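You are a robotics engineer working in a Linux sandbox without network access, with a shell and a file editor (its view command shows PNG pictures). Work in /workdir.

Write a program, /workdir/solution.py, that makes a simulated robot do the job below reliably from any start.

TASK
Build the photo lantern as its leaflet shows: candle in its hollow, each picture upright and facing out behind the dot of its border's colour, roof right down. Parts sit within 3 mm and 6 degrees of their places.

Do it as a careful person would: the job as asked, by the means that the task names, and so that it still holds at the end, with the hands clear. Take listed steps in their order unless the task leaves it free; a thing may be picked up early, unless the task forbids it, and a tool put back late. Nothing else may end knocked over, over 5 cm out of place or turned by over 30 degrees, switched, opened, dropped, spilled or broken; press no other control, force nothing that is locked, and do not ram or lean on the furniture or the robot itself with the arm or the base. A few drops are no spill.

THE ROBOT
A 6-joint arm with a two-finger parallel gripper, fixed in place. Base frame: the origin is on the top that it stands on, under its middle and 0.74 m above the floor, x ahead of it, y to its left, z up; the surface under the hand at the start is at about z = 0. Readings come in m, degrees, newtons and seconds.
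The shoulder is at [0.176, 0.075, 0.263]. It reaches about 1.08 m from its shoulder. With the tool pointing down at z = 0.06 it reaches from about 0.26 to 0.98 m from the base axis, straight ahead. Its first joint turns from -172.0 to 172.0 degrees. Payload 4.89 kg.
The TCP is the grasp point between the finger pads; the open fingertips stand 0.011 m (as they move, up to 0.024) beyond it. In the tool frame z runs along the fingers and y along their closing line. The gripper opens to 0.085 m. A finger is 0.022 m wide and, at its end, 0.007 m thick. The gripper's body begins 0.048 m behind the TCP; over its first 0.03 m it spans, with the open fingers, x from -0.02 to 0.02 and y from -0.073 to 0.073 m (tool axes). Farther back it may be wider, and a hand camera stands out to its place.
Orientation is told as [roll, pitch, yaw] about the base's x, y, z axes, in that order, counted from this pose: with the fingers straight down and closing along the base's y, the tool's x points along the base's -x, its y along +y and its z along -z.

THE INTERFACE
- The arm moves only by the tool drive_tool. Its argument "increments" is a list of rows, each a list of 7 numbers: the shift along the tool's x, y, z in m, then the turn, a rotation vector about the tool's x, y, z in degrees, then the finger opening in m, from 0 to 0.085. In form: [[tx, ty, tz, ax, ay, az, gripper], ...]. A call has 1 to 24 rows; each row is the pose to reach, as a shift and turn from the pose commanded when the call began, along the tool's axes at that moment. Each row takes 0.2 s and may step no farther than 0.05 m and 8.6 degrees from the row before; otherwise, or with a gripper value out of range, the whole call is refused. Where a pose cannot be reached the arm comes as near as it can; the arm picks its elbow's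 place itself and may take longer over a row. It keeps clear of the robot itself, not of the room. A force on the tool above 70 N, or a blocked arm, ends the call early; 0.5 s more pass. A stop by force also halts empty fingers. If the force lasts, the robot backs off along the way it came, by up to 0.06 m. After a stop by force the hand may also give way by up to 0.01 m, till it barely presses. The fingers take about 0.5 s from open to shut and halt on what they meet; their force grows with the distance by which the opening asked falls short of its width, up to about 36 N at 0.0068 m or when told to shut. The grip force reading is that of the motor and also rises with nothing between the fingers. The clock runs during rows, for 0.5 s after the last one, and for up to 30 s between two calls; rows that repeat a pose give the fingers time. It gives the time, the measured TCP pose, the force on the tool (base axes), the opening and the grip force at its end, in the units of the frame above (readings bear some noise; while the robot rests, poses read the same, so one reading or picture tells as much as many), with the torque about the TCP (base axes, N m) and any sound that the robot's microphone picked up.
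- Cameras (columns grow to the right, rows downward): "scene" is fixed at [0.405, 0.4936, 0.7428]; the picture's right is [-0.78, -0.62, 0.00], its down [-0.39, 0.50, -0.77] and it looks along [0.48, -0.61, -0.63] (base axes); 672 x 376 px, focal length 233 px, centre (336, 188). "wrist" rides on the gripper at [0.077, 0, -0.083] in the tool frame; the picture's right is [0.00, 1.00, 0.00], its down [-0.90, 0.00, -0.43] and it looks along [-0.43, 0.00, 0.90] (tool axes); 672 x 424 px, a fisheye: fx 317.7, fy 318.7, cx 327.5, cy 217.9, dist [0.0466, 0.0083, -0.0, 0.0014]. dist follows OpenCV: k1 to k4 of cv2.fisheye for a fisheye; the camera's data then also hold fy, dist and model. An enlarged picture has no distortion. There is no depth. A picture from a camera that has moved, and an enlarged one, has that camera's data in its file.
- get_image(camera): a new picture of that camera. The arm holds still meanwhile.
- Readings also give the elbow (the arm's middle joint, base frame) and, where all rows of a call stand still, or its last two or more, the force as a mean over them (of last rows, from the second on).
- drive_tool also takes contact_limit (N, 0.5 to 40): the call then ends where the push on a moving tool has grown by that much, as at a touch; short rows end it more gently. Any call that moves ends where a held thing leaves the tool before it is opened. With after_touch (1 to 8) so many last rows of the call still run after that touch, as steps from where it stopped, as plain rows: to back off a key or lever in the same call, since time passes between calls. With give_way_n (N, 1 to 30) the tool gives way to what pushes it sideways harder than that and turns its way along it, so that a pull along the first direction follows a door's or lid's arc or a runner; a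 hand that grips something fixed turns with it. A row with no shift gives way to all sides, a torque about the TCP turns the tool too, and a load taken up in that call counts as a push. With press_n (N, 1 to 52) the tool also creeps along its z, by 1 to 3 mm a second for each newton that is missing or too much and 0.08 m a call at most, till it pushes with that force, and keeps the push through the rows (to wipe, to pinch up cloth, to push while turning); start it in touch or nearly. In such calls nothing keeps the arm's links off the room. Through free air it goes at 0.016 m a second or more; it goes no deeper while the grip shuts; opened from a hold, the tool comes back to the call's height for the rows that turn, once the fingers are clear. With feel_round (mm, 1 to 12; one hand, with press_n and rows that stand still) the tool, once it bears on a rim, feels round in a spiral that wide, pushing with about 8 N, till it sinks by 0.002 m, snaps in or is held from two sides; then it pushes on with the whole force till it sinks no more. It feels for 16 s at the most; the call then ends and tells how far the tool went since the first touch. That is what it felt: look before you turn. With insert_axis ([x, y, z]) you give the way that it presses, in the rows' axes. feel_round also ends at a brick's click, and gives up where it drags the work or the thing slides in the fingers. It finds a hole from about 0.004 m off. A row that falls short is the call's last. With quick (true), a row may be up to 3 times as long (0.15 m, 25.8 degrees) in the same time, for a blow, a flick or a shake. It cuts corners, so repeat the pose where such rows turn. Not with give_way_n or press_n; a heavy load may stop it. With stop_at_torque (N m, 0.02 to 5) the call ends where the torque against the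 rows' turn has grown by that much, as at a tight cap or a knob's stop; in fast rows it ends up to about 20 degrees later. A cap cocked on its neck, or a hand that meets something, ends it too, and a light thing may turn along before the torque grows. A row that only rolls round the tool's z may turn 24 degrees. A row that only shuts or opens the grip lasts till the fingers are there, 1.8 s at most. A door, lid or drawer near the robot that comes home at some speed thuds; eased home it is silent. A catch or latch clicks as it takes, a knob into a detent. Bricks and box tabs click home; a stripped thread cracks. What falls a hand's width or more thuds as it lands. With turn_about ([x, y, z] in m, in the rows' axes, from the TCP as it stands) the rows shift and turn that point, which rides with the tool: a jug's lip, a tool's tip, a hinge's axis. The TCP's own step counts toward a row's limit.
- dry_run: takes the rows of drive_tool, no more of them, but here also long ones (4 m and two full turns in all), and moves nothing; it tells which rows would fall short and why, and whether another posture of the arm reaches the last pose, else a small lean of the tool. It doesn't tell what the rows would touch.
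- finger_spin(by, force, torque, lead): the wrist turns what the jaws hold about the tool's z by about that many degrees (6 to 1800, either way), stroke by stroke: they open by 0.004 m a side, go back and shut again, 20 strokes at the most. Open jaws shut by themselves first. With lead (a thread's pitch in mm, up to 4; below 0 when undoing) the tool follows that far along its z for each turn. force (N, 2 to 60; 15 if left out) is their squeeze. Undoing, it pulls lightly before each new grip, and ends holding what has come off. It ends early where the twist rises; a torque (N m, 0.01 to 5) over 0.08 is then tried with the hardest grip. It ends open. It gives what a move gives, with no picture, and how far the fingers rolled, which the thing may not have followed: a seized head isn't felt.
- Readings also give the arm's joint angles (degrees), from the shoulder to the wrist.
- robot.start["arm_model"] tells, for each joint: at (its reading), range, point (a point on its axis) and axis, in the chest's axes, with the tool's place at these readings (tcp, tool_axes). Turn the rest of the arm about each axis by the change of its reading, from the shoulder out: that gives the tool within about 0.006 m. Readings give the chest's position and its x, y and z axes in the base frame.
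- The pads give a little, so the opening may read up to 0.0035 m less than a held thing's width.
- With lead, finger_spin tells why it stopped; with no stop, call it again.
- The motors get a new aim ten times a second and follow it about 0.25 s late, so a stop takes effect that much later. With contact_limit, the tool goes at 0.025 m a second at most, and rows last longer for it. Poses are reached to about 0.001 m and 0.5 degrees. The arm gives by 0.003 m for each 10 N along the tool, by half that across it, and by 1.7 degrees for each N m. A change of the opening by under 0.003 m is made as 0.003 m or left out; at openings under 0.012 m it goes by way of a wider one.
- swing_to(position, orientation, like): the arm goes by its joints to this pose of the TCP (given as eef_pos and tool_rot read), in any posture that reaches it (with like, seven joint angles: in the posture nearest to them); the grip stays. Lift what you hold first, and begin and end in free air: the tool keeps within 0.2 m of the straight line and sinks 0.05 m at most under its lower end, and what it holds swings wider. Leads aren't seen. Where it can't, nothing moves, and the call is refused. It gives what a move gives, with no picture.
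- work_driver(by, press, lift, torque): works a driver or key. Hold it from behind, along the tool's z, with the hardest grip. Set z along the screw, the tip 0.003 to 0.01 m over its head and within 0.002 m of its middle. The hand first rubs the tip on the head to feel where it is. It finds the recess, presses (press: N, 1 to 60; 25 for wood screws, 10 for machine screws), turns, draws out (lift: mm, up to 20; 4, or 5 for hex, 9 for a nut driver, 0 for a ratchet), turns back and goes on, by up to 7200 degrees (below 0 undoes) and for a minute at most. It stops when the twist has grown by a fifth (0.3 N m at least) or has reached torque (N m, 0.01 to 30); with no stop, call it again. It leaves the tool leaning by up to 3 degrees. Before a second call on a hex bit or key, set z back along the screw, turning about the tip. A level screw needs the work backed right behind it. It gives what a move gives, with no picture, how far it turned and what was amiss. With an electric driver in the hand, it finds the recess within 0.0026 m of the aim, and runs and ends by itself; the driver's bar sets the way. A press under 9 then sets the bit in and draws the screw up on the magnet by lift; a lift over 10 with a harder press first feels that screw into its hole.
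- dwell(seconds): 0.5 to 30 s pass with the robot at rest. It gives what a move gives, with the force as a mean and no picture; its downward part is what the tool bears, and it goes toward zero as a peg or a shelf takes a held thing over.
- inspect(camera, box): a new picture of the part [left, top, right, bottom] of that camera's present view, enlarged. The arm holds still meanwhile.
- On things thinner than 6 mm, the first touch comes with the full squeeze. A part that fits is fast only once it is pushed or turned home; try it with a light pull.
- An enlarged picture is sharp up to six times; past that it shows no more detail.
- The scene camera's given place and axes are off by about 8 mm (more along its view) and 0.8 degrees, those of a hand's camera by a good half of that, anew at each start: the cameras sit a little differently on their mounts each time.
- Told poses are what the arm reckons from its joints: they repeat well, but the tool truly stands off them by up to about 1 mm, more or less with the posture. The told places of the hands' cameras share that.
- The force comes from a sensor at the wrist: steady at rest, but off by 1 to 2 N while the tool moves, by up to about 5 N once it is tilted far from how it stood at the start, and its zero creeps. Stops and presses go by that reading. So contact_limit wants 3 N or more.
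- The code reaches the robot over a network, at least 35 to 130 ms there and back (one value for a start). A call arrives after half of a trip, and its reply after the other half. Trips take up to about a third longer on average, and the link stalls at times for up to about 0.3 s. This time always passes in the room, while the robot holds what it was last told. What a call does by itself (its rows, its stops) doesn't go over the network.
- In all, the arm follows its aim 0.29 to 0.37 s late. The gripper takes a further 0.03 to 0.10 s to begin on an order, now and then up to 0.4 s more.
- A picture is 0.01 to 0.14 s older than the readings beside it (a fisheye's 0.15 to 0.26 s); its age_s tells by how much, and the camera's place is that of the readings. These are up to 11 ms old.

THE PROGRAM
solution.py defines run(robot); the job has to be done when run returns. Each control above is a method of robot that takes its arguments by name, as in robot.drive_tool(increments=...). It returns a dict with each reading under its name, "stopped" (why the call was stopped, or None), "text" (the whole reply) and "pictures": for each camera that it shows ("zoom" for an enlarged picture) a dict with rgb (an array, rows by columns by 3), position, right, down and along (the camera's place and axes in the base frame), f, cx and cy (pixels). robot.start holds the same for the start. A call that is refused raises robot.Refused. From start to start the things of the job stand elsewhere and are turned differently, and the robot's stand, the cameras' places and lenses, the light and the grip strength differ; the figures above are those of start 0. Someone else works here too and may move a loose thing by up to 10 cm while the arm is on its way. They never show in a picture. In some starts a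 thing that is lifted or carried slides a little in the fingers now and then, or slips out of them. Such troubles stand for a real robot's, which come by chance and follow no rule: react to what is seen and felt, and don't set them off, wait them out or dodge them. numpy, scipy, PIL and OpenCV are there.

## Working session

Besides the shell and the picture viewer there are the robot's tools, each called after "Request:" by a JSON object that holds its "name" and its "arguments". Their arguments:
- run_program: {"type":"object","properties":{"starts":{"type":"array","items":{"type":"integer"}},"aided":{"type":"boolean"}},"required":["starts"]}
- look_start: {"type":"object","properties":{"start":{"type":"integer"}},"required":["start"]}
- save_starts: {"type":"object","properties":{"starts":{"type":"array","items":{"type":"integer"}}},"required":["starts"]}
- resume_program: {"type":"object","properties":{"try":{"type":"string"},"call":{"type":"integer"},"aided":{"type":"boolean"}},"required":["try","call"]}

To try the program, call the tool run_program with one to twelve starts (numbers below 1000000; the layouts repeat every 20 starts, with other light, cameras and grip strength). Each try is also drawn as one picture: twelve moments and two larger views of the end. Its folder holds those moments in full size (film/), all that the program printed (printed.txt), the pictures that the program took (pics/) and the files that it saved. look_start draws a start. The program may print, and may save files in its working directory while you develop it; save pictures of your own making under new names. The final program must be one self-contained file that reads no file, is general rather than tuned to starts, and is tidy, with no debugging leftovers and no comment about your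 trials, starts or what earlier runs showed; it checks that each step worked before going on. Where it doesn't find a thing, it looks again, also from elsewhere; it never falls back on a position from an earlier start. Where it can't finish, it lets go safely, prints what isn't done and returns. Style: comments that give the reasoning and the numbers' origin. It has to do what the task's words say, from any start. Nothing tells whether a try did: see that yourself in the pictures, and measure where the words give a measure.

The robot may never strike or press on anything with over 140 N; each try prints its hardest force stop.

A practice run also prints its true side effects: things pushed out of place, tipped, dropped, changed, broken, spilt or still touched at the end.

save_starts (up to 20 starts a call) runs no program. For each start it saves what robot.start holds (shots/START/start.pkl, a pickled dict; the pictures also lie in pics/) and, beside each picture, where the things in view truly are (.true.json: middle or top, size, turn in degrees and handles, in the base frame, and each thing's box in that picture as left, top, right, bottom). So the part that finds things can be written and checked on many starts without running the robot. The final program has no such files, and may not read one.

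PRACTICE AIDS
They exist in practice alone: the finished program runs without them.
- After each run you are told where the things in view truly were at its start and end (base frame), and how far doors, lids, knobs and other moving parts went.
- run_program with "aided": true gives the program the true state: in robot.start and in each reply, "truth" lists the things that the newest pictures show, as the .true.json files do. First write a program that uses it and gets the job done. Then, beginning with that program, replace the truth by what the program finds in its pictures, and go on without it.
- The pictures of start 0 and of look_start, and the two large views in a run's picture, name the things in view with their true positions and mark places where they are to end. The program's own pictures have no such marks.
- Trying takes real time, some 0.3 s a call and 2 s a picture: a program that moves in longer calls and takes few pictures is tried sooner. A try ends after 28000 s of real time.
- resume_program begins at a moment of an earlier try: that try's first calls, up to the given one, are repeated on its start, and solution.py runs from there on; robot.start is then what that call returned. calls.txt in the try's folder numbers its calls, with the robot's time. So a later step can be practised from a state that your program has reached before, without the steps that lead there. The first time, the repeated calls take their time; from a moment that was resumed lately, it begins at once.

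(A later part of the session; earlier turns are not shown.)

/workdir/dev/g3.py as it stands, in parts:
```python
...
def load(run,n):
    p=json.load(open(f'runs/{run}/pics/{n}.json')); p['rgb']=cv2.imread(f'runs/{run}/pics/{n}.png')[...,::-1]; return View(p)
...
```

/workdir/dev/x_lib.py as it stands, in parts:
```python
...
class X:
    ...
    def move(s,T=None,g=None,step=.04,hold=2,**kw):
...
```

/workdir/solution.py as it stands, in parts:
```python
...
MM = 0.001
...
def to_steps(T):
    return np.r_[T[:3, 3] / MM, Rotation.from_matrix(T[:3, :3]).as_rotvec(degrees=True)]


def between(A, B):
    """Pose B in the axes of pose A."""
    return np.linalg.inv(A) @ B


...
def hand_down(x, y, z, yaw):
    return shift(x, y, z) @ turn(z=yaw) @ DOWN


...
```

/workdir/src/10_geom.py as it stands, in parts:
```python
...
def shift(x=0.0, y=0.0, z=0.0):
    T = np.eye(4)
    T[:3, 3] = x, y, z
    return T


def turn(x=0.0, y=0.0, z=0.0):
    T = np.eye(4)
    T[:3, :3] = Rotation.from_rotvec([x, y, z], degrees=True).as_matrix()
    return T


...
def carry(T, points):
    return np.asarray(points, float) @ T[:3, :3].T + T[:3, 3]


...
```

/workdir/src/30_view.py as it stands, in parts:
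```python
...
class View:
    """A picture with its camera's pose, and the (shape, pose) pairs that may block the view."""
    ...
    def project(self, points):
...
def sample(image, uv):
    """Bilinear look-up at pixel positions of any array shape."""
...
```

View /workdir/runs/009_start0/film.png

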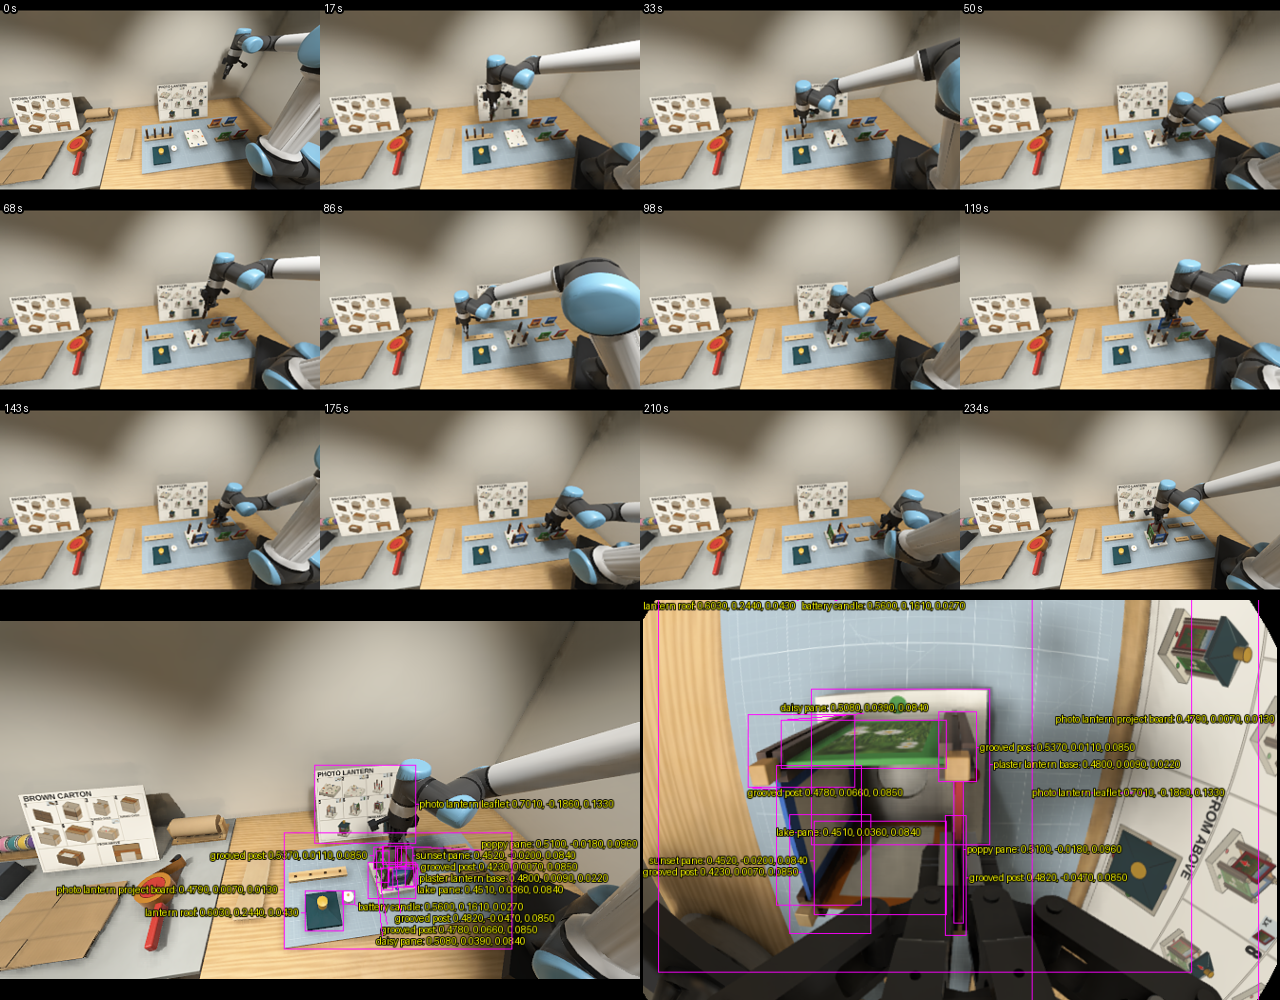

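```bash
cd /workdir; for r in runs/00*; do echo $r; ls $r/pics | wc -l; ls $r | grep -v '^o[0-9]' | tr '\n' ' '; echo; done; cat runs/009_start0/printed.txt | head -80; cat dev/m.py; cat shots/0/pics/000_wrist.json; cat shots/0/pics/000_scene.json
```

```text
runs/002_start1
4
pics 
runs/003_start0
16
calls.txt film film.png pics printed.txt solution.py 
runs/004_start0
40
calls.txt film film.png pics printed.txt solution.py 
runs/005_start0
42
calls.txt film film.png pics printed.txt solution.py 
runs/006_start0
58
calls.txt data.pkl film film.png pics printed.txt solution.py 
runs/007_start0
4
calls.txt film film.png pics printed.txt solution.py 
runs/008_start0
36
calls.txt film film.png pics printed.txt solution.py 
runs/009_start0
60
calls.txt film film.png pics printed.txt solution.py 
lift1 t15 [ 0.2   0.    0.19 -0.19 -0.01  0.05] F [-0.9, 0.0, -0.3] T [-0.01, -0.08, 0.01] g 0.014  []
lift2 t17 [ 0.42  0.07  0.1  -0.19 -0.01  0.05] F [-0.6, 0.1, -0.8] T [-0.06, -0.06, 0.0] g 0.014  []
tip vs hole [-0.33  0.1  12.6   0.18 -0.02 -0.23] 0.8936170212765957
down t24 [-0.26 -0.73 -0.09 -0.18 -0.02  0.23] F [-0.6, 0.1, 0.6] T [-0.02, -0.07, 0.02] g 0.014 stopped in row 8: the force on the tool changed by as much a []
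lift1 t38 [ 0.22  1.69 -0.54  0.41 -0.01 -0.06] F [-0.9, -0.1, -0.3] T [-0.02, -0.11, -0.02] g 0.014  []
lift2 t40 [ 0.37  1.55 -0.5   0.41 -0.01 -0.06] F [-0.5, -0.1, -0.1] T [-0.01, -0.06, -0.03] g 0.014  []
tip vs hole [ 0.51  0.21 13.63 -0.43 -0.16  0.37] 0.8085106382978723
down t48 [-0.43  0.32 -1.03  0.43 -0.06 -0.38] F [-0.8, -0.2, 1.1] T [-0.02, -0.08, 0.01] g 0.014 stopped in row 8: the force on the tool changed by as much a []
lift1 t63 [ 0.31 -0.5   1.33 -0.11  0.1   0.2 ] F [-0.3, 0.1, -0.4] T [-0.02, -0.03, -0.01] g 0.014  []
lift2 t65 [ 0.45 -1.2   0.6  -0.11  0.1   0.2 ] F [-0.6, 0.2, -0.6] T [-0.04, -0.06, -0.01] g 0.014  []
tip vs hole [-0.57  1.28 12.16  0.44  0.19 -0.08] 0.925531914893617
down t73 [-0.05  0.79  0.04 -0.04  0.09 -0.02] F [0.4, -0.2, 0.4] T [-0.03, -0.08, 0.03] g 0.014 stopped in row 8: the force on the tool changed by as much a []
lift1 t88 [ 0.37 -0.76  0.41 -0.29 -0.14  0.24] F [-0.6, -0.1, -0.7] T [0.01, -0.06, 0.0] g 0.014  []
lift2 t90 [ 1.08 -1.32 -0.2  -0.29 -0.14  0.24] F [-0.7, -0.3, -0.7] T [0.01, -0.1, -0.02] g 0.014  []
tip vs hole [-1.09  0.55 13.08  0.28  0.2  -0.46] 0.8602150537634409
down t98 [0.11 0.25 0.02 0.02 0.2  0.46] F [-0.1, -0.3, 1.4] T [0.0, -0.05, 0.05] g 0.014 stopped in row 8: the force on the tool changed by as much a []
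STATE [479.91912367350307, 9.170793003849681, 35.26167694987991, 0.010329110559645438, -0.003651445839361462, 47.054347535865105]
lake [ 323.8  -268.61    9.25   -1.73   -0.75   45.19] 0.6324786324786325
grip t112 [ 0.43 -1.27  1.14 -0.34 -0.28 -0.2 ] F [-1.1, 1.2, 0.9] T [-0.06, 0.0, -0.03] g 0.0024  []
lift1 t115 [ 0.13 -1.48  1.83 -0.24 -0.28 -0.2 ] F [-0.9, 0.3, -0.9] T [-0.06, -0.12, -0.02] g 0.0024  []
lift2 t116 [ 0.27 -1.63  1.65 -0.24 -0.28 -0.2 ] F [-0.1, -0.2, -0.1] T [0.01, 0.01, 0.0] g 0.0024  []
 inhand [ 0.33 -0.52 -0.58  0.32 -0.1   0.22] 0.6714285714285714
  post [ 0.36  0.14  0.06 -0.04  0.    0.48] 0.8472222222222222 [-39.65  -0.11  99.97]
  post [ 0.04 -0.17  0.01 -0.02 -0.09 -0.13] 1.0 [40.14 -0.33 99.94]
 pane vs slot [ -0.08   0.25 113.2    0.48  -0.42   0.53]
 down t124 [   0.22   -0.17 -106.59   -0.07   -0.32   -0.02] F [-0.5, -0.1, 0.3] T [0.0, -0.04, 0.01] g 0.0024  []
 down t125 [   0.6    -0.24 -101.09   -0.07   -0.32   -0.02] F [-0.3, 0.4, -0.1] T [-0.07, 0.01, 0.02] g 0.0024  []
 down t127 [  0.35  -0.67 -94.99  -0.07  -0.32  -0.02] F [-0.3, 0.3, 0.4] T [-0.06, -0.02, -0.01] g 0.0024  []
 down t132 [ 0.01 -0.81  0.41 -0.07 -0.32 -0.02] F [-0.4, 0.3, 0.8] T [-0.01, 0.01, 0.01] g 0.0024 stopped in row 20: the force on the tool changed by as much  []
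sunset [ 408.95 -184.06    9.38   -1.84   -0.76   44.95] 0.5555555555555556
grip t144 [ 0.07 -0.13 -0.07 -0.24 -0.11 -0.14] F [0.0, 0.3, 0.8] T [-0.07, -0.01, -0.02] g 0.0024  []
lift1 t146 [ 0.   -0.18  0.51 -0.34 -0.11 -0.14] F [-0.5, 0.4, 0.0] T [-0.05, -0.05, -0.01] g 0.0024  []
lift2 t148 [-0.63 -0.28 -0.49 -0.34 -0.11 -0.14] F [-0.1, -0.1, -0.7] T [0.01, 0.01, -0.01] g 0.0024  []
 inhand [-0.25  0.34  0.22  0.28  0.08  0.48] 0.6428571428571429
  post [ 0.26 -0.03 -0.01  0.05 -0.    0.88] 0.9302325581395349 [39.58 -0.24 99.9 ]
  post [-0.14 -0.03  0.03 -0.25  0.14 -0.02] 0.864406779661017 [-39.8   -0.32 100.08]
 pane vs slot [  0.13   0.28 113.09   0.25   0.1    0.43]
 down t156 [  -0.93   -0.1  -106.49   -0.26    0.1    -0.42] F [-0.3, 0.0, 0.4] T [0.0, -0.04, 0.03] g 0.0024  []
 down t158 [  -0.63   -0.22 -101.29   -0.26    0.1    -0.42] F [-0.4, 0.2, 0.6] T [-0.03, -0.04, 0.01] g 0.0024  []
 down t159 [ -0.68  -0.15 -94.69  -0.26   0.1   -0.42] F [-0.9, 0.0, 0.0] T [0.0, -0.1, 0.01] g 0.0024  []
 down t164 [-0.9  -0.5  -0.19 -0.26  0.1  -0.42] F [-0.3, -0.3, 0.5] T [0.0, -0.06, 0.01] g 0.0024 stopped in row 20: the force on the tool changed by as much  []
daisy [ 327.81 -101.98    9.04   -1.68   -0.72   45.03] 0.6666666666666666
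grip t178 [ 0.55  0.25 -0.52  0.12 -0.18  0.14] F [1.4, -1.0, 0.2] T [-0.22, -0.09, 0.08] g 0.0024  []
lift1 t180 [ 0.33  0.72  0.76 -0.18 -0.17  0.24] F [-0.4, 0.0, -0.6] T [-0.03, -0.03, -0.02] g 0.0024  []
lift2 t182 [ 0.12 -0.06  0.6  -0.18 -0.17  0.24] F [-0.5, 0.4, -0.3] T [-0.08, -0.04, 0.01] g 0.0024  []
 inhand [-0.15  0.16  0.04 -0.08 -0.16  0.23] 0.7428571428571429
  post [ 0.04 -0.36  0.08  0.01 -0.    0.18] 0.8363636363636363 [-39.43   0.28 100.01]
  post [-0.05  0.06 -0.02 -0.01 -0.01 -0.11] 1.0 [39.92 -0.06 99.98]
 pane vs slot [  0.78  -0.57 113.16  -0.16   0.1    0.16]
 down t190 [  -1.33   -0.31 -106.96    0.17    0.1    -0.16] F [-0.3, 0.6, -0.1] T [-0.11, -0.05, 0.0] g 0.0024  []
 down t192 [  -1.26   -0.23 -101.36   -0.33    0.      0.34] F [-0.2, -0.2, -0.2] T [0.03, -0.02, 0.01] g 0.0024  []
 down t193 [ -0.9   -0.57 -95.06  -0.33   0.     0.34] F [-0.2, 0.3, 0.2] T [-0.04, 0.0, 0.02] g 0.0024  []
 down t198 [-0.55 -0.01  0.34 -0.33  0.    0.34] F [-0.3, 0.1, 0.6] T [-0.06, 0.02, 0.02] g 0.0024 stopped in row 20: the force on the tool changed by as much  []
poppy [ 242.66 -187.53    9.18   -2.02   -0.82   45.21] 0.5384615384615384
grip t212 [  0.19  -1.57 -16.64  -1.03  -0.02  -0.09] F [-0.3, -0.5, 1.4] T [0.02, -0.04, 0.0] g 0.0024  []
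lift1 t214 [ -0.02  -2.42 -16.33  -1.03  -0.02  -0.09] F [-0.8, -0.5, -0.1] T [0.05, -0.1, 0.01] g 0.0024  []
lift2 t216 [  0.13  -4.41 -16.55  -1.03   0.18  -0.09] F [0.2, 0.3, -0.4] T [-0.08, 0.05, -0.02] g 0.0024  []
 inhand [ 0.39  0.56  0.08  1.04 -0.14  0.49] 0.6666666666666666
  post [-0.19  0.26  0.06 -0.01 -0.02  0.29] 0.95 [ 40.    -0.06 100.11]
  post [-0.48  0.01  0.09  0.04 -0.02 -0.43] 0.9836065573770492 [-39.49   0.05 100.09]
 pane vs slot [  0.18   1.79 127.47  -0.78  -0.02   0.24]
 down t226 [   0.2     3.36 -121.56    0.78   -0.03   -0.34] F [-0.3, -0.5, 0.1] T [0.06, -0.03, 0.0] g 0.0024  []
 down t228 [   0.49    2.52 -114.96    0.78   -0.03   -0.34] F [-0.4, -0.3, 0.0] T [0.03, -0.07, 0.02] g 0.0024  []
 down t230 [   0.34    2.66 -109.56    0.78   -0.03   -0.24] F [0.3, 0.3, 0.0] T [-0.06, 0.06, 0.02] g 0.0024  []
 down t234 [  0.44   1.29 -11.36   0.78  -0.03  -0.34] F [-0.2, -0.3, -0.1] T [0.02, -0.02, 0.02] g 0.0024  []
FAILED
import sys,cv2,glob,numpy as np
# usage: m.py out cols height files...
out,cols,h=sys.argv[1],int(sys.argv[2]),int(sys.argv[3])
fs=sys.argv[4:]
ims=[]
for f in fs:
    im=cv2.imread(f); s=h/im.shape[0]
    im=cv2.resize(im,None,fx=s,fy=s,interpolation=cv2.INTER_CUBIC if s>1 else cv2.INTER_AREA)
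    cv2.putText(im,f.split('/')[-1][:-4],(4,18),0,0.6,(0,0,255),2)
    ims.append(im)
rows=[np.hstack(ims[i:i+cols]) for i in range(0,len(ims),cols)]
W=max(r.shape[1] for r in rows)
cv2.imwrite(out,np.vstack([np.pad(r,((0,0),(0,W-r.shape[1]),(0,0))) for r in rows]))
{"position": [0.4061, -0.4025, 0.4237], "right": [0.0006, 1.0, 0.0008], "down": [0.9026, -0.0009, 0.4304], "along": [0.4304, 0.0005, -0.9026], "f": 317.7, "cx": 327.5, "cy": 217.9, "fy": 318.7, "dist": [0.0466, 0.0083, -0.0, 0.0014], "model": "fisheye", "age_s": 0.237}{"position": [0.405, 0.4936, 0.7428], "right": [-0.7842, -0.6205, 0.0], "down": [-0.3928, 0.4965, -0.7741], "along": [0.4803, -0.607, -0.6331], "f": 232.9, "cx": 336.0, "cy": 188.0, "age_s": 0.098}
```

```bash
cd /workdir; python3 -c "
import pickle,numpy as np
for i in range(20):
    s=pickle.load(open(f'shots/{i}/start.pkl','rb'))
    p=s['eef_pos'];j=s['joint angles'];az=np.degrees(np.arctan2(p[1],p[0]));r=np.hypot(*p[:2])
    print(i,p,j,round(r*np.sin(np.radians(az-j[0])),4),s['tool_rot'],s.get('chest position'))
print(s.keys()); 
import json;print(json.dumps(s['arm_model'],default=str)); print(s['text'])
"
cat > dev/x_exp.py <<'E'
def run(robot):
    A=X(robot)
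    A.move(hand_down(.45,-.25,.33,0))
    def dry(goals):
        rows=[]
        for T in goals:
            d=to_steps(between(A.cmd,T)); rows.append([*(d[:3]*MM),*d[3:],.03])
        return robot.dry_run(increments=[[float(x) for x in r] for r in rows])
    r=dry([hand_down(.242,-.187,.3,45),hand_down(.242,-.187,.105,45)]); print({k:v for k,v in r.items() if k!='pictures'})
    r=dry([hand_down(.242,-.187,.3,-135),hand_down(.242,-.187,.105,-135)]); print({k:v for k,v in r.items() if k!='pictures'})
    r=dry([hand_down(.5,-.187,.3,0),hand_down(.5,-.187,.3,90),hand_down(.5,-.187,.3,170)]); print({k:v for k,v in r.items() if k!='pictures'})
    for rad in .24,.27,.3,.33,.36,.9,.95:
      for z in .03,.1,.29:
        out=[]
        for rel in range(-180,180,30):
            x,y=rad*np.cos(-.6),rad*np.sin(-.6); j1=np.degrees(-.6-np.arcsin(.185/rad)); yaw=j1-(rel+15)
            r=dry([hand_down(.45,-.25,.33,yaw/2),hand_down(.45,-.25,.33,yaw),hand_down(x,y,.29,yaw),hand_down(x,y,z,yaw)])
            out.append((rel+15,r['text'][:150]))
        print(rad,z)
        for o in out: print('    ',o)
E
cat src/[123]*.py dev/x_lib.py dev/x_exp.py > solution.py
```

```text
0 [0.4838, -0.4033, 0.3404] [-56.9, 12.1, 0.0, 92.1, 104.2, 90.0, -56.8] 0.185 [0.0, 0.0, 0.0] [-0.0, 0.0001, 0.2628]
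1 [0.4902, -0.0444, 0.277] [-23.9, -5.8, 0.0, 121.0, 115.1, 90.0, -23.9] 0.158 [0.0, 0.1, 0.0] [0.0, 0.0001, 0.2628]
2 [-0.1383, -0.7633, 0.3457] [-114.4, 42.2, 0.0, 46.4, 88.6, 90.0, -114.4] 0.1894 [0.0, 0.0, 0.1] [-0.0001, -0.0001, 0.2629]
3 [0.4392, -0.3028, 0.3284] [-54.6, -1.0, 0.0, 108.4, 107.4, 90.0, -54.7] 0.1826 [0.1, 0.1, 0.0] [0.0001, -0.0002, 0.2629]
4 [0.5087, -0.1148, 0.3584] [-31.2, -5.2, 0.0, 107.9, 102.6, 90.0, -31.2] 0.1653 [0.1, 0.0, 0.0] [-0.0002, -0.0001, 0.2629]
5 [0.5863, -0.0837, 0.3393] [-23.5, 5.2, 0.0, 100.3, 105.4, 90.1, -23.6] 0.157 [-0.1, 0.2, 0.0] [-0.0, 0.0001, 0.2631]
6 [0.4582, -0.307, 0.2992] [-53.1, 2.9, 0.0, 109.1, 111.9, 90.0, -53.0] 0.1821 [0.0, 0.0, 0.0] [-0.0002, -0.0, 0.263]
7 [0.3728, -0.267, 0.3354] [-59.5, -12.2, 0.0, 117.1, 105.0, 90.0, -59.5] 0.1857 [0.0, 0.0, 0.0] [-0.0, -0.0001, 0.263]
8 [0.5925, -0.2362, 0.2837] [-37.2, 14.2, 0.0, 98.1, 112.3, 90.0, -37.2] 0.1701 [0.0, 0.0, 0.0] [-0.0001, -0.0001, 0.2631]
9 [0.492, 0.0628, 0.346] [-9.6, -8.7, 0.0, 112.7, 104.0, 90.0, -9.5] 0.144 [0.0, 0.1, -0.1] [0.0001, -0.0, 0.2629]
10 [0.5002, 0.092, 0.2671] [-5.5, -2.7, 0.0, 119.7, 117.1, 90.0, -5.5] 0.1395 [0.0, 0.0, 0.0] [0.0, 0.0001, 0.263]
11 [0.4279, 0.1724, 0.3105] [5.9, -11.9, 0.0, 120.7, 108.9, 90.1, 5.7] 0.1275 [-0.1, -0.1, 0.2] [-0.0001, -0.0, 0.263]
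12 [0.3846, -0.2924, 0.2558] [-59.9, -3.7, 0.0, 122.6, 118.9, 90.0, -59.8] 0.1861 [0.0, 0.0, 0.0] [-0.0, 0.0001, 0.2627]
13 [0.2974, -0.3766, 0.3319] [-75.3, -7.0, 0.0, 113.4, 106.5, 90.0, -75.2] 0.1921 [0.0, 0.0, -0.1] [-0.0002, 0.0, 0.263]
14 [0.3945, -0.2213, 0.3571] [-53.0, -14.6, 0.0, 115.7, 101.2, 90.0, -53.1] 0.1819 [-0.1, -0.1, 0.0] [0.0002, -0.0, 0.2631]
15 [0.5596, 0.0886, 0.3282] [-5.3, 2.1, 0.0, 105.3, 107.3, 90.0, -5.2] 0.1399 [0.0, 0.1, 0.0] [-0.0001, -0.0001, 0.2631]
16 [0.5887, -0.2489, 0.3402] [-38.5, 12.0, 0.0, 92.3, 104.4, 90.0, -38.5] 0.1717 [-0.1, -0.1, 0.0] [0.0001, 0.0, 0.263]
17 [0.5334, -0.2194, 0.3267] [-39.7, 4.1, 0.0, 103.4, 107.5, 90.0, -39.7] 0.1719 [0.0, 0.0, 0.0] [-0.0001, -0.0001, 0.2629]
18 [0.0975, -0.6189, 0.2637] [-99.0, 20.1, 0.0, 93.5, 113.6, 90.0, -99.0] 0.1931 [0.0, 0.0, 0.0] [0.0001, -0.0, 0.263]
19 [0.4946, -0.2345, 0.318] [-44.1, 0.7, 0.0, 108.4, 109.0, 90.0, -44.2] 0.1758 [0.0, 0.0, 0.0] [-0.0, -0.0, 0.2629]
dict_keys(['stopped', 'text', 'clock', 'eef_pos', 'tool_rot', 'force', 'wrist_torque', 'grip_width', 'grasp_force', 'joint angles', 'elbow', 'chest position', 'chest axes', 'pictures', 'arm_model'])
{"at": [-44.13, 0.67, 0.0, 108.38, 109.01, 89.97, -44.16], "range": [[-170.0, 170.0], [-95.0, 112.0], [0.0, 0.0], [2.0, 164.0], [-66.0, 273.0], [-170.0, 170.0], [-175.0, 175.0]], "point": [[0.06, 0.0, 0.0], [0.1561, 0.099, 0.0], [0.1561, 0.099, 0.0], [0.0684, 0.0016, 0.425], [0.3344, -0.2564, 0.2971], [0.4228, -0.1653, 0.2971], [0.4946, -0.2348, 0.197]], "axis": [[0.0, 0.0, 1.0], [0.6963, 0.7177, 0.0], [0.0, 0.0, 0.0], [0.6963, 0.7177, 0.0], [-0.6963, -0.7177, 0.0], [-0.7177, 0.6963, 0.0006], [0.0, 0.0008, -1.0]], "slides": [false, false, false, false, false, false, false], "tcp": [0.4946, -0.2347, 0.055], "tool_axes": [[-1.0,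 -0.0006, 0.0], [-0.0006, 1.0, 0.0008], [0.0, 0.0008, -1.0]]}
clock: 0.0
eef_pos: [0.4946, -0.2345, 0.318]
tool_rot: [0.0, 0.0, 0.0]
force: [0.0, 0.0, 0.0]
wrist_torque: [0.0, 0.0, 0.0]
grip_width: 0.0851
grasp_force: 0.0
joint angles: [-44.1, 0.7, 0.0, 108.4, 109.0, 90.0, -44.2]
elbow: [0.0681, 0.002, 0.6879]
chest position: [-0.0, -0.0, 0.2629]
chest axes: [[1.0, 0.0, 0.0], [0.0, 1.0, 0.0], [0.0, 0.0, 1.0]]
```

Request:
{"name": "run_program", "arguments": {"starts": [0]}}

```text
start 0: the program ran to its end; ended at 16 s after 256 calls; force stops 0; side effects: none; picture: runs/010_start0/film.png
truly, at the start (base frame, m): plaster lantern base middle [0.48, 0.009, 0.022], turned 47.0 degrees; battery candle middle [0.56, 0.161, 0.027], turned -50.0 degrees; grooved post middle [0.749, 0.213, 0.073], turned -135.0 degrees; grooved post middle [0.711, 0.175, 0.073], turned -135.0 degrees; grooved post middle [0.672, 0.136, 0.073], turned -135.0 degrees; grooved post middle [0.634, 0.098, 0.073], turned -135.0 degrees; lake pane middle [0.323, -0.268, 0.058], turned -135.0 degrees; sunset pane middle [0.408, -0.183, 0.058], turned -135.0 degrees; daisy pane middle [0.326, -0.101, 0.058], turned -135.0 degrees; poppy pane middle [0.241, -0.186, 0.058], turned -135.0 degrees; lantern roof middle [0.603, 0.244, 0.043], turned -135.0 degrees; photo lantern leaflet middle [0.701, -0.186, 0.133], turned -136.0 degrees
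truly, at the end (base frame, m): plaster lantern base middle [0.48, 0.009, 0.022], turned 47.0 degrees; battery candle middle [0.56, 0.161, 0.027], turned -50.0 degrees; grooved post middle [0.749, 0.213, 0.073], turned -135.0 degrees; grooved post middle [0.711, 0.175, 0.073], turned -135.0 degrees; grooved post middle [0.672, 0.136, 0.073], turned -135.0 degrees; grooved post middle [0.634, 0.098, 0.073], turned -135.0 degrees; lake pane middle [0.323, -0.268, 0.058], turned -135.0 degrees; sunset pane middle [0.408, -0.183, 0.058], turned -135.0 degrees; daisy pane middle [0.326, -0.101, 0.058], turned -135.0 degrees; poppy pane middle [0.241, -0.186, 0.058], turned -135.0 degrees; lantern roof middle [0.603, 0.244, 0.043], turned -135.0 degrees; photo lantern leaflet middle [0.701, -0.186, 0.133], turned -136.0 degrees; photo lantern project board middle [0.479, 0.007, 0.013], turned -135.0 degrees
 reaches the')
     (105, 'would fall short: row 3, 4 (row 3: joint 3 at its end (1 is at the shoulder); short by 0.019 m and 0.0 degrees; another posture of the arm reaches the')
     (135, 'would fall short: row 2, 3, 4 (row 2: joint 6 at its end (1 is at the shoulder); short by 0.002 m and 53.0 degrees; another posture of the arm reaches')
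     (165, 'would fall short: row 2, 3, 4 (row 2: joint 6 at its end (1 is at the shoulder); short by 0.002 m and 23.0 degrees; another posture of the arm reaches')
0.95 0.29
     (-165, 'would fall short: row 3, 4 (row 3: joint 3 at its end (1 is at the shoulder); short by 0.019 m and 0.0 degrees; no clear posture reaches the last pose')
     (-135, 'would fall short: row 3, 4 (row 3: joint 3 at its end (1 is at the shoulder); short by 0.019 m and 0.0 degrees; no clear posture reaches the last pose')
     (-105, 'would fall short: row 3, 4 (row 3: joint 3 at its end (1 is at the shoulder); short by 0.019 m and 0.0 degrees; no clear posture reaches the last pose')
     (-75, 'would fall short: row 3, 4 (row 3: joint 3 at its end (1 is at the shoulder); short by 0.019 m and 0.0 degrees; no clear posture reaches the last pose')
     (-45, 'would fall short: row 3, 4 (row 3: joint 3 at its end (1 is at the shoulder); short by 0.019 m and 0.0 degrees; no clear posture reaches the last pose')
     (-15, 'would fall short: row 3, 4 (row 3: joint 3 at its end (1 is at the shoulder); short by 0.019 m and 0.0 degrees; no clear posture reaches the last pose')
     (15, 'would fall short: row 3, 4 (row 3: joint 3 at its end (1 is at the shoulder); short by 0.019 m and 0.0 degrees; no clear posture reaches the last pose')
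     (45, 'would fall short: row 3, 4 (row 3: joint 3 at its end (1 is at the shoulder); short by 0.019 m and 0.0 degrees; no clear posture reaches the last pose')
     (75, 'would fall short: row 3, 4 (row 3: joint 3 at its end (1 is at the shoulder); short by 0.019 m and 0.0 degrees; no clear posture reaches the last pose')
     (105, 'would fall short: row 3, 4 (row 3: joint 3 at its end (1 is at the shoulder); short by 0.019 m and 0.0 degrees; no clear posture reaches the last pose')
     (135, 'would fall short: row 2, 3, 4 (row 2: joint 6 at its end (1 is at the shoulder); short by 0.002 m and 53.0 degrees; no clear posture reaches the last ')
     (165, 'would fall short: row 2, 3, 4 (row 2: joint 6 at its end (1 is at the shoulder); short by 0.002 m and 23.0 degrees; no clear posture reaches the last ')
```

Request:
{"name": "save_starts", "arguments": {"starts": [20,21,22,23,24,25,26,27,28,29,30,31,32,33,34,35,36,37,38,39]}}

```text
shots/20: start.pkl, pics/000_scene.true.json, pics/000_wrist.true.json
shots/21: start.pkl, pics/000_scene.true.json, pics/000_wrist.true.json
shots/22: start.pkl, pics/000_scene.true.json, pics/000_wrist.true.json
shots/23: start.pkl, pics/000_scene.true.json, pics/000_wrist.true.json
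shots/24: start.pkl, pics/000_scene.true.json, pics/000_wrist.true.json
shots/25: start.pkl, pics/000_scene.true.json, pics/000_wrist.true.json
shots/26: start.pkl, pics/000_scene.true.json, pics/000_wrist.true.json
shots/27: start.pkl, pics/000_scene.true.json, pics/000_wrist.true.json
shots/28: start.pkl, pics/000_scene.true.json, pics/000_wrist.true.json
shots/29: start.pkl, pics/000_scene.true.json, pics/000_wrist.true.json
shots/30: start.pkl, pics/000_scene.true.json, pics/000_wrist.true.json
shots/31: start.pkl, pics/000_scene.true.json, pics/000_wrist.true.json
shots/32: start.pkl, pics/000_scene.true.json, pics/000_wrist.true.json
shots/33: start.pkl, pics/000_scene.true.json, pics/000_wrist.true.json
shots/34: start.pkl, pics/000_scene.true.json, pics/000_wrist.true.json
shots/35: start.pkl, pics/000_scene.true.json, pics/000_wrist.true.json
shots/36: start.pkl, pics/000_scene.true.json, pics/000_wrist.true.json
shots/37: start.pkl, pics/000_scene.true.json, pics/000_wrist.true.json
shots/38: start.pkl, pics/000_scene.true.json, pics/000_wrist.true.json
shots/39: start.pkl, pics/000_scene.true.json, pics/000_wrist.true.json
```

```bash
cd /workdir; head -3 runs/010_start0/printed.txt | cut -c1-900; tail -n +4 runs/010_start0/printed.txt | sed -e 's/would fall short//' -e 's/(1 is at the shoulder)//' | cut -c1-120 | awk '/^0/{printf "\n%s:",$0; next} /row 2/{next} {print}' | head -150
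```

```text
{'stopped': None, 'text': "would fall short: row 2 (row 2: the arm would meet the robot's body; short by 0.005 m and 0.0 degrees; no clear posture reaches the last pose from here; it does with the tool turned by [-11.0, -11.0, 0.0] degrees about the base axes)", 'would fall short': "row 2 (row 2: the arm would meet the robot's body; short by 0.005 m and 0.0 degrees; no clear posture reaches the last pose from here; it does with the tool turned by [-11.0, -11.0, 0.0] degrees about the base axes)"}
{'stopped': None, 'text': "would fall short: row 2 (row 2: the arm would meet the robot's body; short by 0.005 m and 0.0 degrees; no clear posture reaches the last pose from here; it does with the tool turned by [11.0, 11.0, 0.0] degrees about the base axes)", 'would fall short': "row 2 (row 2: the arm would meet the robot's body; short by 0.005 m and 0.0 degrees; no clear posture reaches the last pose from here; it does with the tool turned by [11.0, 11.0, 0.0] degrees about the base axes)"}
{'stopped': None, 'text': 'would fall short: row 3 (row 3: joint 6 at its end (1 is at the shoulder); short by 0.002 m and 34.0 degrees; another posture of the arm reaches the last pose)', 'would fall short': 'row 3 (row 3: joint 6 at its end (1 is at the shoulder); short by 0.002 m and 34.0 degrees; another posture of the arm reaches the last pose)'}

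0.24 0.03:     (-165, ": row 4 (row 4: the arm would meet the robot's body; short by 0.177 m and 0.0 degrees; no clear posture rea
     (-135, ": row 4 (row 4: the arm would meet the robot's body; short by 0.144 m and 0.0 degrees; no clear posture rea
     (-105, ": row 4 (row 4: the arm would meet the robot's body; short by 0.26 m and 0.0 degrees; another posture of th
     (-75, ": row 4 (row 4: the arm would meet the robot's body; short by 0.26 m and 0.0 degrees; another posture of the
     (-45, ": row 4 (row 4: the arm would meet the robot's body; short by 0.221 m and 0.0 degrees; no clear posture reac
     (-15, ": row 4 (row 4: the arm would meet the robot's body; short by 0.214 m and 0.0 degrees; no clear posture reac
     (15, ": row 4 (row 4: the arm would meet the robot's body; short by 0.217 m and 0.0 degrees; no clear posture reach
     (45, ": row 4 (row 4: the arm would meet the robot's body; short by 0.183 m and 0.0 degrees; no clear posture reach
     (75, ": row 4 (row 4: the arm would meet the robot's body; short by 0.26 m and 0.0 degrees; another posture of the 
     (165, ': row 3, 4 (row 3: joint 6 at its end ; short by 0.095 m and 1.0 degrees; no clear posture reaches the last 

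0.24 0.1:     (-165, ": row 4 (row 4: the arm would meet the robot's body; short by 0.108 m and 0.0 degrees; no clear posture rea
     (-135, ": row 4 (row 4: the arm would meet the robot's body; short by 0.073 m and 0.0 degrees; no clear posture rea
     (-105, ": row 4 (row 4: the arm would meet the robot's body; short by 0.19 m and 0.0 degrees; another posture of th
     (-75, ": row 4 (row 4: the arm would meet the robot's body; short by 0.19 m and 0.0 degrees; another posture of the
     (-45, ": row 4 (row 4: the arm would meet the robot's body; short by 0.15 m and 0.0 degrees; another posture of the
     (-15, ": row 4 (row 4: the arm would meet the robot's body; short by 0.144 m and 0.0 degrees; no clear posture reac
     (15, ": row 4 (row 4: the arm would meet the robot's body; short by 0.147 m and 0.0 degrees; no clear posture reach
     (45, ": row 4 (row 4: the arm would meet the robot's body; short by 0.113 m and 0.0 degrees; no clear posture reach
     (75, ": row 4 (row 4: the arm would meet the robot's body; short by 0.19 m and 0.0 degrees; another posture of the 
     (165, ': row 3, 4 (row 3: joint 6 at its end ; short by 0.095 m and 1.0 degrees; no clear posture reaches the last 

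0.24 0.29:     (-165, 'every row is in reach')
     (-135, 'every row is in reach')
     (-105, 'every row is in reach')
     (-75, 'every row is in reach')
     (-45, 'every row is in reach')
     (-15, 'every row is in reach')
     (15, 'every row is in reach')
     (45, 'every row is in reach')
     (75, 'every row is in reach')
     (165, ': row 3, 4 (row 3: joint 6 at its end ; short by 0.095 m and 1.0 degrees; another posture of the arm reaches

0.27 0.03:     (-165, ": row 4 (row 4: the arm would meet the robot's body; short by 0.125 m and 0.0 degrees; no clear posture rea
     (-135, ": row 4 (row 4: the arm would meet the robot's body; short by 0.125 m and 0.0 degrees; another posture of t
     (-105, ": row 4 (row 4: the arm would meet the robot's body; short by 0.125 m and 0.0 degrees; another posture of t
     (-75, ": row 4 (row 4: the arm would meet the robot's body; short by 0.125 m and 0.0 degrees; another posture of th
     (-45, ": row 4 (row 4: the arm would meet the robot's body; short by 0.125 m and 0.0 degrees; another posture of th
     (-15, ": row 4 (row 4: the arm would meet the robot's body; short by 0.15 m and 0.0 degrees; no clear posture reach
     (15, ": row 4 (row 4: the arm would meet the robot's body; short by 0.16 m and 0.0 degrees; no clear posture reache
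     (45, ": row 4 (row 4: the arm would meet the robot's body; short by 0.125 m and 0.0 degrees; another posture of the
     (75, ": row 4 (row 4: the arm would meet the robot's body; short by 0.125 m and 0.0 degrees; another posture of the
     (165, ': row 3, 4 (row 3: joint 6 at its end ; short by 0.127 m and 1.0 degrees; no clear posture reaches the last 

0.27 0.1:     (-165, ": row 4 (row 4: the arm would meet the robot's body; short by 0.055 m and 0.0 degrees; another posture of t
     (-135, ": row 4 (row 4: the arm would meet the robot's body; short by 0.055 m and 0.0 degrees; another posture of t
     (-105, ": row 4 (row 4: the arm would meet the robot's body; short by 0.055 m and 0.0 degrees; another posture of t
     (-75, ": row 4 (row 4: the arm would meet the robot's body; short by 0.055 m and 0.0 degrees; another posture of th
     (-45, ": row 4 (row 4: the arm would meet the robot's body; short by 0.055 m and 0.0 degrees; another posture of th
     (-15, ": row 4 (row 4: the arm would meet the robot's body; short by 0.08 m and 0.0 degrees; another posture of the
     (15, ": row 4 (row 4: the arm would meet the robot's body; short by 0.089 m and 0.0 degrees; another posture of the
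     (45, ": row 4 (row 4: the arm would meet the robot's body; short by 0.055 m and 0.0 degrees; another posture of the
     (75, ": row 4 (row 4: the arm would meet the robot's body; short by 0.055 m and 0.0 degrees; another posture of the
     (165, ': row 3, 4 (row 3: joint 6 at its end ; short by 0.127 m and 1.0 degrees; another posture of the arm reaches

0.27 0.29:     (-165, 'every row is in reach')
     (-135, 'every row is in reach')
     (-105, 'every row is in reach')
     (-75, 'every row is in reach')
     (-45, 'every row is in reach')
     (-15, 'every row is in reach')
     (15, 'every row is in reach')
     (45, 'every row is in reach')
     (75, 'every row is in reach')
     (165, ': row 3, 4 (row 3: joint 6 at its end ; short by 0.127 m and 1.0 degrees; another posture of the arm reaches

0.3 0.03:     (-165, ": row 4 (row 4: the arm would meet the robot's body; short by 0.093 m and 0.0 degrees; another posture of t
     (-135, ": row 4 (row 4: the arm would meet the robot's body; short by 0.093 m and 0.0 degrees; another posture of t
     (-105, ": row 4 (row 4: the arm would meet the robot's body; short by 0.093 m and 0.0 degrees; another posture of t
     (-75, ": row 4 (row 4: the arm would meet the robot's body; short by 0.093 m and 0.0 degrees; another posture of th
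     (-45, ": row 4 (row 4: the arm would meet the robot's body; short by 0.093 m and 0.0 degrees; another posture of th
     (-15, ": row 4 (row 4: the arm would meet the robot's body; short by 0.093 m and 0.0 degrees; another posture of th
     (15, ": row 4 (row 4: the arm would meet the robot's body; short by 0.093 m and 0.0 degrees; another posture of the
     (45, ": row 4 (row 4: the arm would meet the robot's body; short by 0.093 m and 0.0 degrees; another posture of the
     (75, ": row 4 (row 4: the arm would meet the robot's body; short by 0.093 m and 0.0 degrees; another posture of the
     (105, ": row 4 (row 4: the arm would meet the robot's body; short by 0.093 m and 0.0 degrees; another posture of th
     (165, ': row 3, 4 (row 3: joint 6 at its end ; short by 0.164 m and 0.0 degrees; another posture of the arm reaches

0.3 0.1:     (-165, ": row 4 (row 4: the arm would meet the robot's body; short by 0.024 m and 0.0 degrees; no clear posture rea
     (-135, ": row 4 (row 4: the arm would meet the robot's body; short by 0.024 m and 0.0 degrees; no clear posture rea
     (-105, ": row 4 (row 4: the arm would meet the robot's body; short by 0.024 m and 0.0 degrees; no clear posture rea
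     (-75, ": row 4 (row 4: the arm would meet the robot's body; short by 0.024 m and 0.0 degrees; no clear posture reac
     (-45, ": row 4 (row 4: the arm would meet the robot's body; short by 0.024 m and 0.0 degrees; no clear posture reac
     (-15, ": row 4 (row 4: the arm would meet the robot's body; short by 0.024 m and 0.0 degrees; no clear posture reac
     (15, ": row 4 (row 4: the arm would meet the robot's body; short by 0.024 m and 0.0 degrees; no clear posture reach
     (45, ": row 4 (row 4: the arm would meet the robot's body; short by 0.024 m and 0.0 degrees; no clear posture reach
     (75, ": row 4 (row 4: the arm would meet the robot's body; short by 0.024 m and 0.0 degrees; no clear posture reach
     (105, ": row 4 (row 4: the arm would meet the robot's body; short by 0.024 m and 0.0 degrees; no clear posture reac
     (165, ': row 3, 4 (row 3: joint 6 at its end ; short by 0.164 m and 0.0 degrees; another posture of the arm reaches

0.3 0.29:     (-165, 'every row is in reach')
     (-135, 'every row is in reach')
     (-105, 'every row is in reach')
     (-75, 'every row is in reach')
     (-45, 'every row is in reach')
     (-15, 'every row is in reach')
     (15, 'every row is in reach')
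     (45, 'every row is in reach')
     (75, 'every row is in reach')
     (105, 'every row is in reach')
     (165, ': row 3, 4 (row 3: joint 6 at its end ; short by 0.164 m and 0.0 degrees; another posture of the arm reaches

0.33 0.03:     (-165, ": row 4 (row 4: the arm would meet the robot's body; short by 0.004 m and 0.0 degrees; no clear posture rea
     (-135, ": row 4 (row 4: the arm would meet the robot's body; short by 0.004 m and 0.0 degrees; no clear posture rea
     (-105, ": row 4 (row 4: the arm would meet the robot's body; short by 0.004 m and 0.0 degrees; no clear posture rea
     (-75, ": row 4 (row 4: the arm would meet the robot's body; short by 0.004 m and 0.0 degrees; no clear posture reac
     (-45, ": row 4 (row 4: the arm would meet the robot's body; short by 0.004 m and 0.0 degrees; no clear posture reac
     (-15, ": row 4 (row 4: the arm would meet the robot's body; short by 0.004 m and 0.0 degrees; no clear posture reac
     (15, ": row 4 (row 4: the arm would meet the robot's body; short by 0.004 m and 0.0 degrees; no clear posture reach
     (45, ": row 4 (row 4: the arm would meet the robot's body; short by 0.004 m and 0.0 degrees; no clear posture reach
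     (75, ": row 4 (row 4: the arm would meet the robot's body; short by 0.004 m and 0.0 degrees; no clear posture reach
     (105, ": row 4 (row 4: the arm would meet the robot's body; short by 0.004 m and 0.0 degrees; no clear posture reac
     (165, ': row 3, 4 (row 3: joint 6 at its end ; short by 0.194 m and 0.0 degrees; another posture of the arm reaches

0.33 0.1:     (-165, 'every row is in reach')
     (-135, 'every row is in reach')
     (-105, 'every row is in reach')
     (-75, 'every row is in reach')
     (-45, 'every row is in reach')
     (-15, 'every row is in reach')
     (15, 'every row is in reach')
     (45, 'every row is in reach')
     (75, 'every row is in reach')
     (105, 'every row is in reach')
     (165, ': row 3, 4 (row 3: joint 6 at its end ; short by 0.194 m and 0.0 degrees; another posture of the arm reaches

0.33 0.29:     (-165, 'every row is in reach')
     (-135, 'every row is in reach')
     (-105, 'every row is in reach')
     (-75, 'every row is in reach')
     (-45, 'every row is in reach')
     (-15, 'every row is in reach')
     (15, 'every row is in reach')
     (45, 'every row is in reach')
     (75, 'every row is in reach')
     (105, 'every row is in reach')
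     (165, ': row 3, 4 (row 3: joint 6 at its end ; short by 0.194 m and 0.0 degrees; another posture of the arm reaches

0.36 0.03:     (-165, 'every row is in reach')
     (-135, 'every row is in reach')
     (-105, 'every row is in reach')
     (-75, 'every row is in reach')
     (-45, 'every row is in reach')
     (-15, 'every row is in reach')
     (15, 'every row is in reach')
     (45, 'every row is in reach')
     (75, 'every row is in reach')
     (105, 'every row is in reach')
```

```bash
cd /workdir; cat > dev/lib.py <<'E'
import glob,pickle,json,sys,time
for _f in sorted(glob.glob('/workdir/src/[1-8]*.py')): exec(compile(open(_f).read(),_f,'exec'))
np.set_printoptions(suppress=True,linewidth=170,precision=2)
def picpose(p):
    T=np.eye(4); u,_,v=np.linalg.svd(np.array([p['right'],p['down'],p['along']]).T); T[:3,:3]=u@v; T[:3,3]=p['position']; return T
def load(i):
    s=pickle.load(open(f'/workdir/shots/{i}/start.pkl','rb')); T={}
    for c in ['scene','wrist']:
        for t in json.load(open(f'/workdir/shots/{i}/pics/000_{c}.true.json'))['things']: T[(t['name'],tuple(t['centre']))]=t
    return s,list(T.values())
def named(T,n): return [t for t in T if n in t['name']]
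def tile(ims,cols):
    rows=[np.hstack(ims[i:i+cols]) for i in range(0,len(ims),cols)]; W=max(r.shape[1] for r in rows)
    return np.vstack([np.pad(r,((0,0),(0,W-r.shape[1]),(0,0))) for r in rows])
def save(name,rgb): cv2.imwrite('/workdir/view/'+name,np.clip(rgb,0,255).astype(np.uint8)[...,::-1])
E
cat > dev/t1.py <<'E'
exec(open('dev/lib.py').read())
ims=[]
for i in range(40):
    s,T=load(i); b=named(T,'lantern base')
    if not b: print(i,'no base'); continue
    b=b[0]; B=shift(*b['centre'][:2],.035)@turn(z=b['yaw'])
    g=np.mgrid[-.1:.1:128j,-.1:.1:128j]; P=carry(B,np.stack([g[1],-g[0],0*g[0]],-1))
    for c in ['scene','wrist']:
        v=View(s['pictures'][c],picpose(s['pictures'][c])); uv=v.project(P); im=sample(v.rgb,uv)*((uv>0)&(uv<v.size)).all(-1)[...,None]
        im=np.ascontiguousarray(im.astype(np.uint8)); cv2.putText(im,str(i),(2,12),0,.4,(255,0,0)); ims.append(im)
    print(i,[ (t['name'][:4],t['centre'][:2],round(float(np.hypot(*t['centre'][:2])),3)) for t in T if 'poppy' in t['name'] or 'roof' in t['name'] or 'base' in t['name'] or 'candle' in t['name']]) if i<20 else 0
save('a.png',tile(ims,10))
E
python3 dev/t1.py
```

```text
0 [('plas', [0.48, 0.009], 0.48), ('batt', [0.56, 0.161], 0.583), ('popp', [0.241, -0.186], 0.304), ('lant', [0.603, 0.244], 0.65)]
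1 [('plas', [0.418, -0.357], 0.55), ('batt', [0.59, -0.261], 0.645), ('popp', [0.139, -0.302], 0.332), ('lant', [0.699, -0.254], 0.744)]
2 [('plas', [0.332, -0.562], 0.653), ('batt', [0.225, -0.463], 0.515), ('popp', [0.244, -0.812], 0.848), ('lant', [0.196, -0.252], 0.319)]
3 [('plas', [0.574, -0.001], 0.574), ('batt', [0.543, 0.182], 0.573), ('popp', [0.241, -0.186], 0.304), ('lant', [0.641, 0.227], 0.68)]
4 [('plas', [0.509, -0.037], 0.51), ('batt', [0.535, 0.167], 0.56), ('popp', [0.241, -0.186], 0.304), ('lant', [0.603, 0.244], 0.65)]
5 [('plas', [0.391, -0.32], 0.505), ('batt', [0.597, -0.258], 0.65), ('popp', [0.135, -0.301], 0.33), ('lant', [0.695, -0.253], 0.74)]
6 [('plas', [0.412, -0.423], 0.59), ('batt', [0.544, -0.263], 0.604), ('popp', [0.161, -0.3], 0.34), ('lant', [0.704, -0.248], 0.746)]
7 [('plas', [0.426, -0.401], 0.585), ('batt', [0.598, -0.263], 0.653), ('popp', [0.159, -0.301], 0.34), ('lant', [0.701, -0.255], 0.746)]
8 [('plas', [0.452, -0.359], 0.577), ('batt', [0.579, -0.274], 0.641), ('popp', [0.139, -0.302], 0.332), ('lant', [0.699, -0.254], 0.744)]
9 [('plas', [0.443, -0.079], 0.45), ('batt', [0.458, 0.09], 0.467), ('popp', [0.206, -0.222], 0.303), ('lant', [0.568, 0.208], 0.605)]
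10 [('plas', [0.419, -0.279], 0.503), ('batt', [0.582, -0.225], 0.624), ('popp', [0.142, -0.253], 0.29), ('lant', [0.702, -0.206], 0.732)]
11 [('plas', [0.454, -0.07], 0.459), ('batt', [0.497, 0.115], 0.51), ('popp', [0.218, -0.206], 0.3), ('lant', [0.612, 0.203], 0.645)]
12 [('plas', [0.399, -0.423], 0.581), ('batt', [0.468, -0.262], 0.536), ('popp', [0.147, -0.301], 0.335), ('lant', [0.706, -0.244], 0.747)]
13 [('plas', [0.44, -0.312], 0.539), ('batt', [0.587, -0.26], 0.642), ('popp', [0.148, -0.3], 0.335), ('lant', [0.706, -0.237], 0.745)]
14 [('plas', [0.318, -0.501], 0.593), ('batt', [0.214, -0.371], 0.428), ('popp', [0.249, -0.811], 0.848), ('lant', [0.213, -0.269], 0.343), ('card', [0.321, -0.007], 0.321)]
15 [('plas', [0.403, -0.33], 0.521), ('batt', [0.583, -0.267], 0.641), ('popp', [0.143, -0.296], 0.329), ('lant', [0.707, -0.274], 0.758)]
16 [('plas', [0.455, -0.396], 0.603), ('batt', [0.579, -0.251], 0.631), ('popp', [0.144, -0.301], 0.334), ('lant', [0.704, -0.248], 0.746)]
17 [('plas', [0.414, -0.398], 0.574), ('batt', [0.611, -0.274], 0.67), ('popp', [0.144, -0.293], 0.326), ('lant', [0.704, -0.243], 0.745)]
18 [('plas', [0.423, -0.414], 0.592), ('batt', [0.545, -0.281], 0.613), ('popp', [0.162, -0.296], 0.337), ('lant', [0.723, -0.256], 0.767)]
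19 [('plas', [0.494, -0.056], 0.497), ('batt', [0.497, 0.11], 0.509), ('popp', [0.206, -0.222], 0.303), ('lant', [0.549, 0.191], 0.581)]
```

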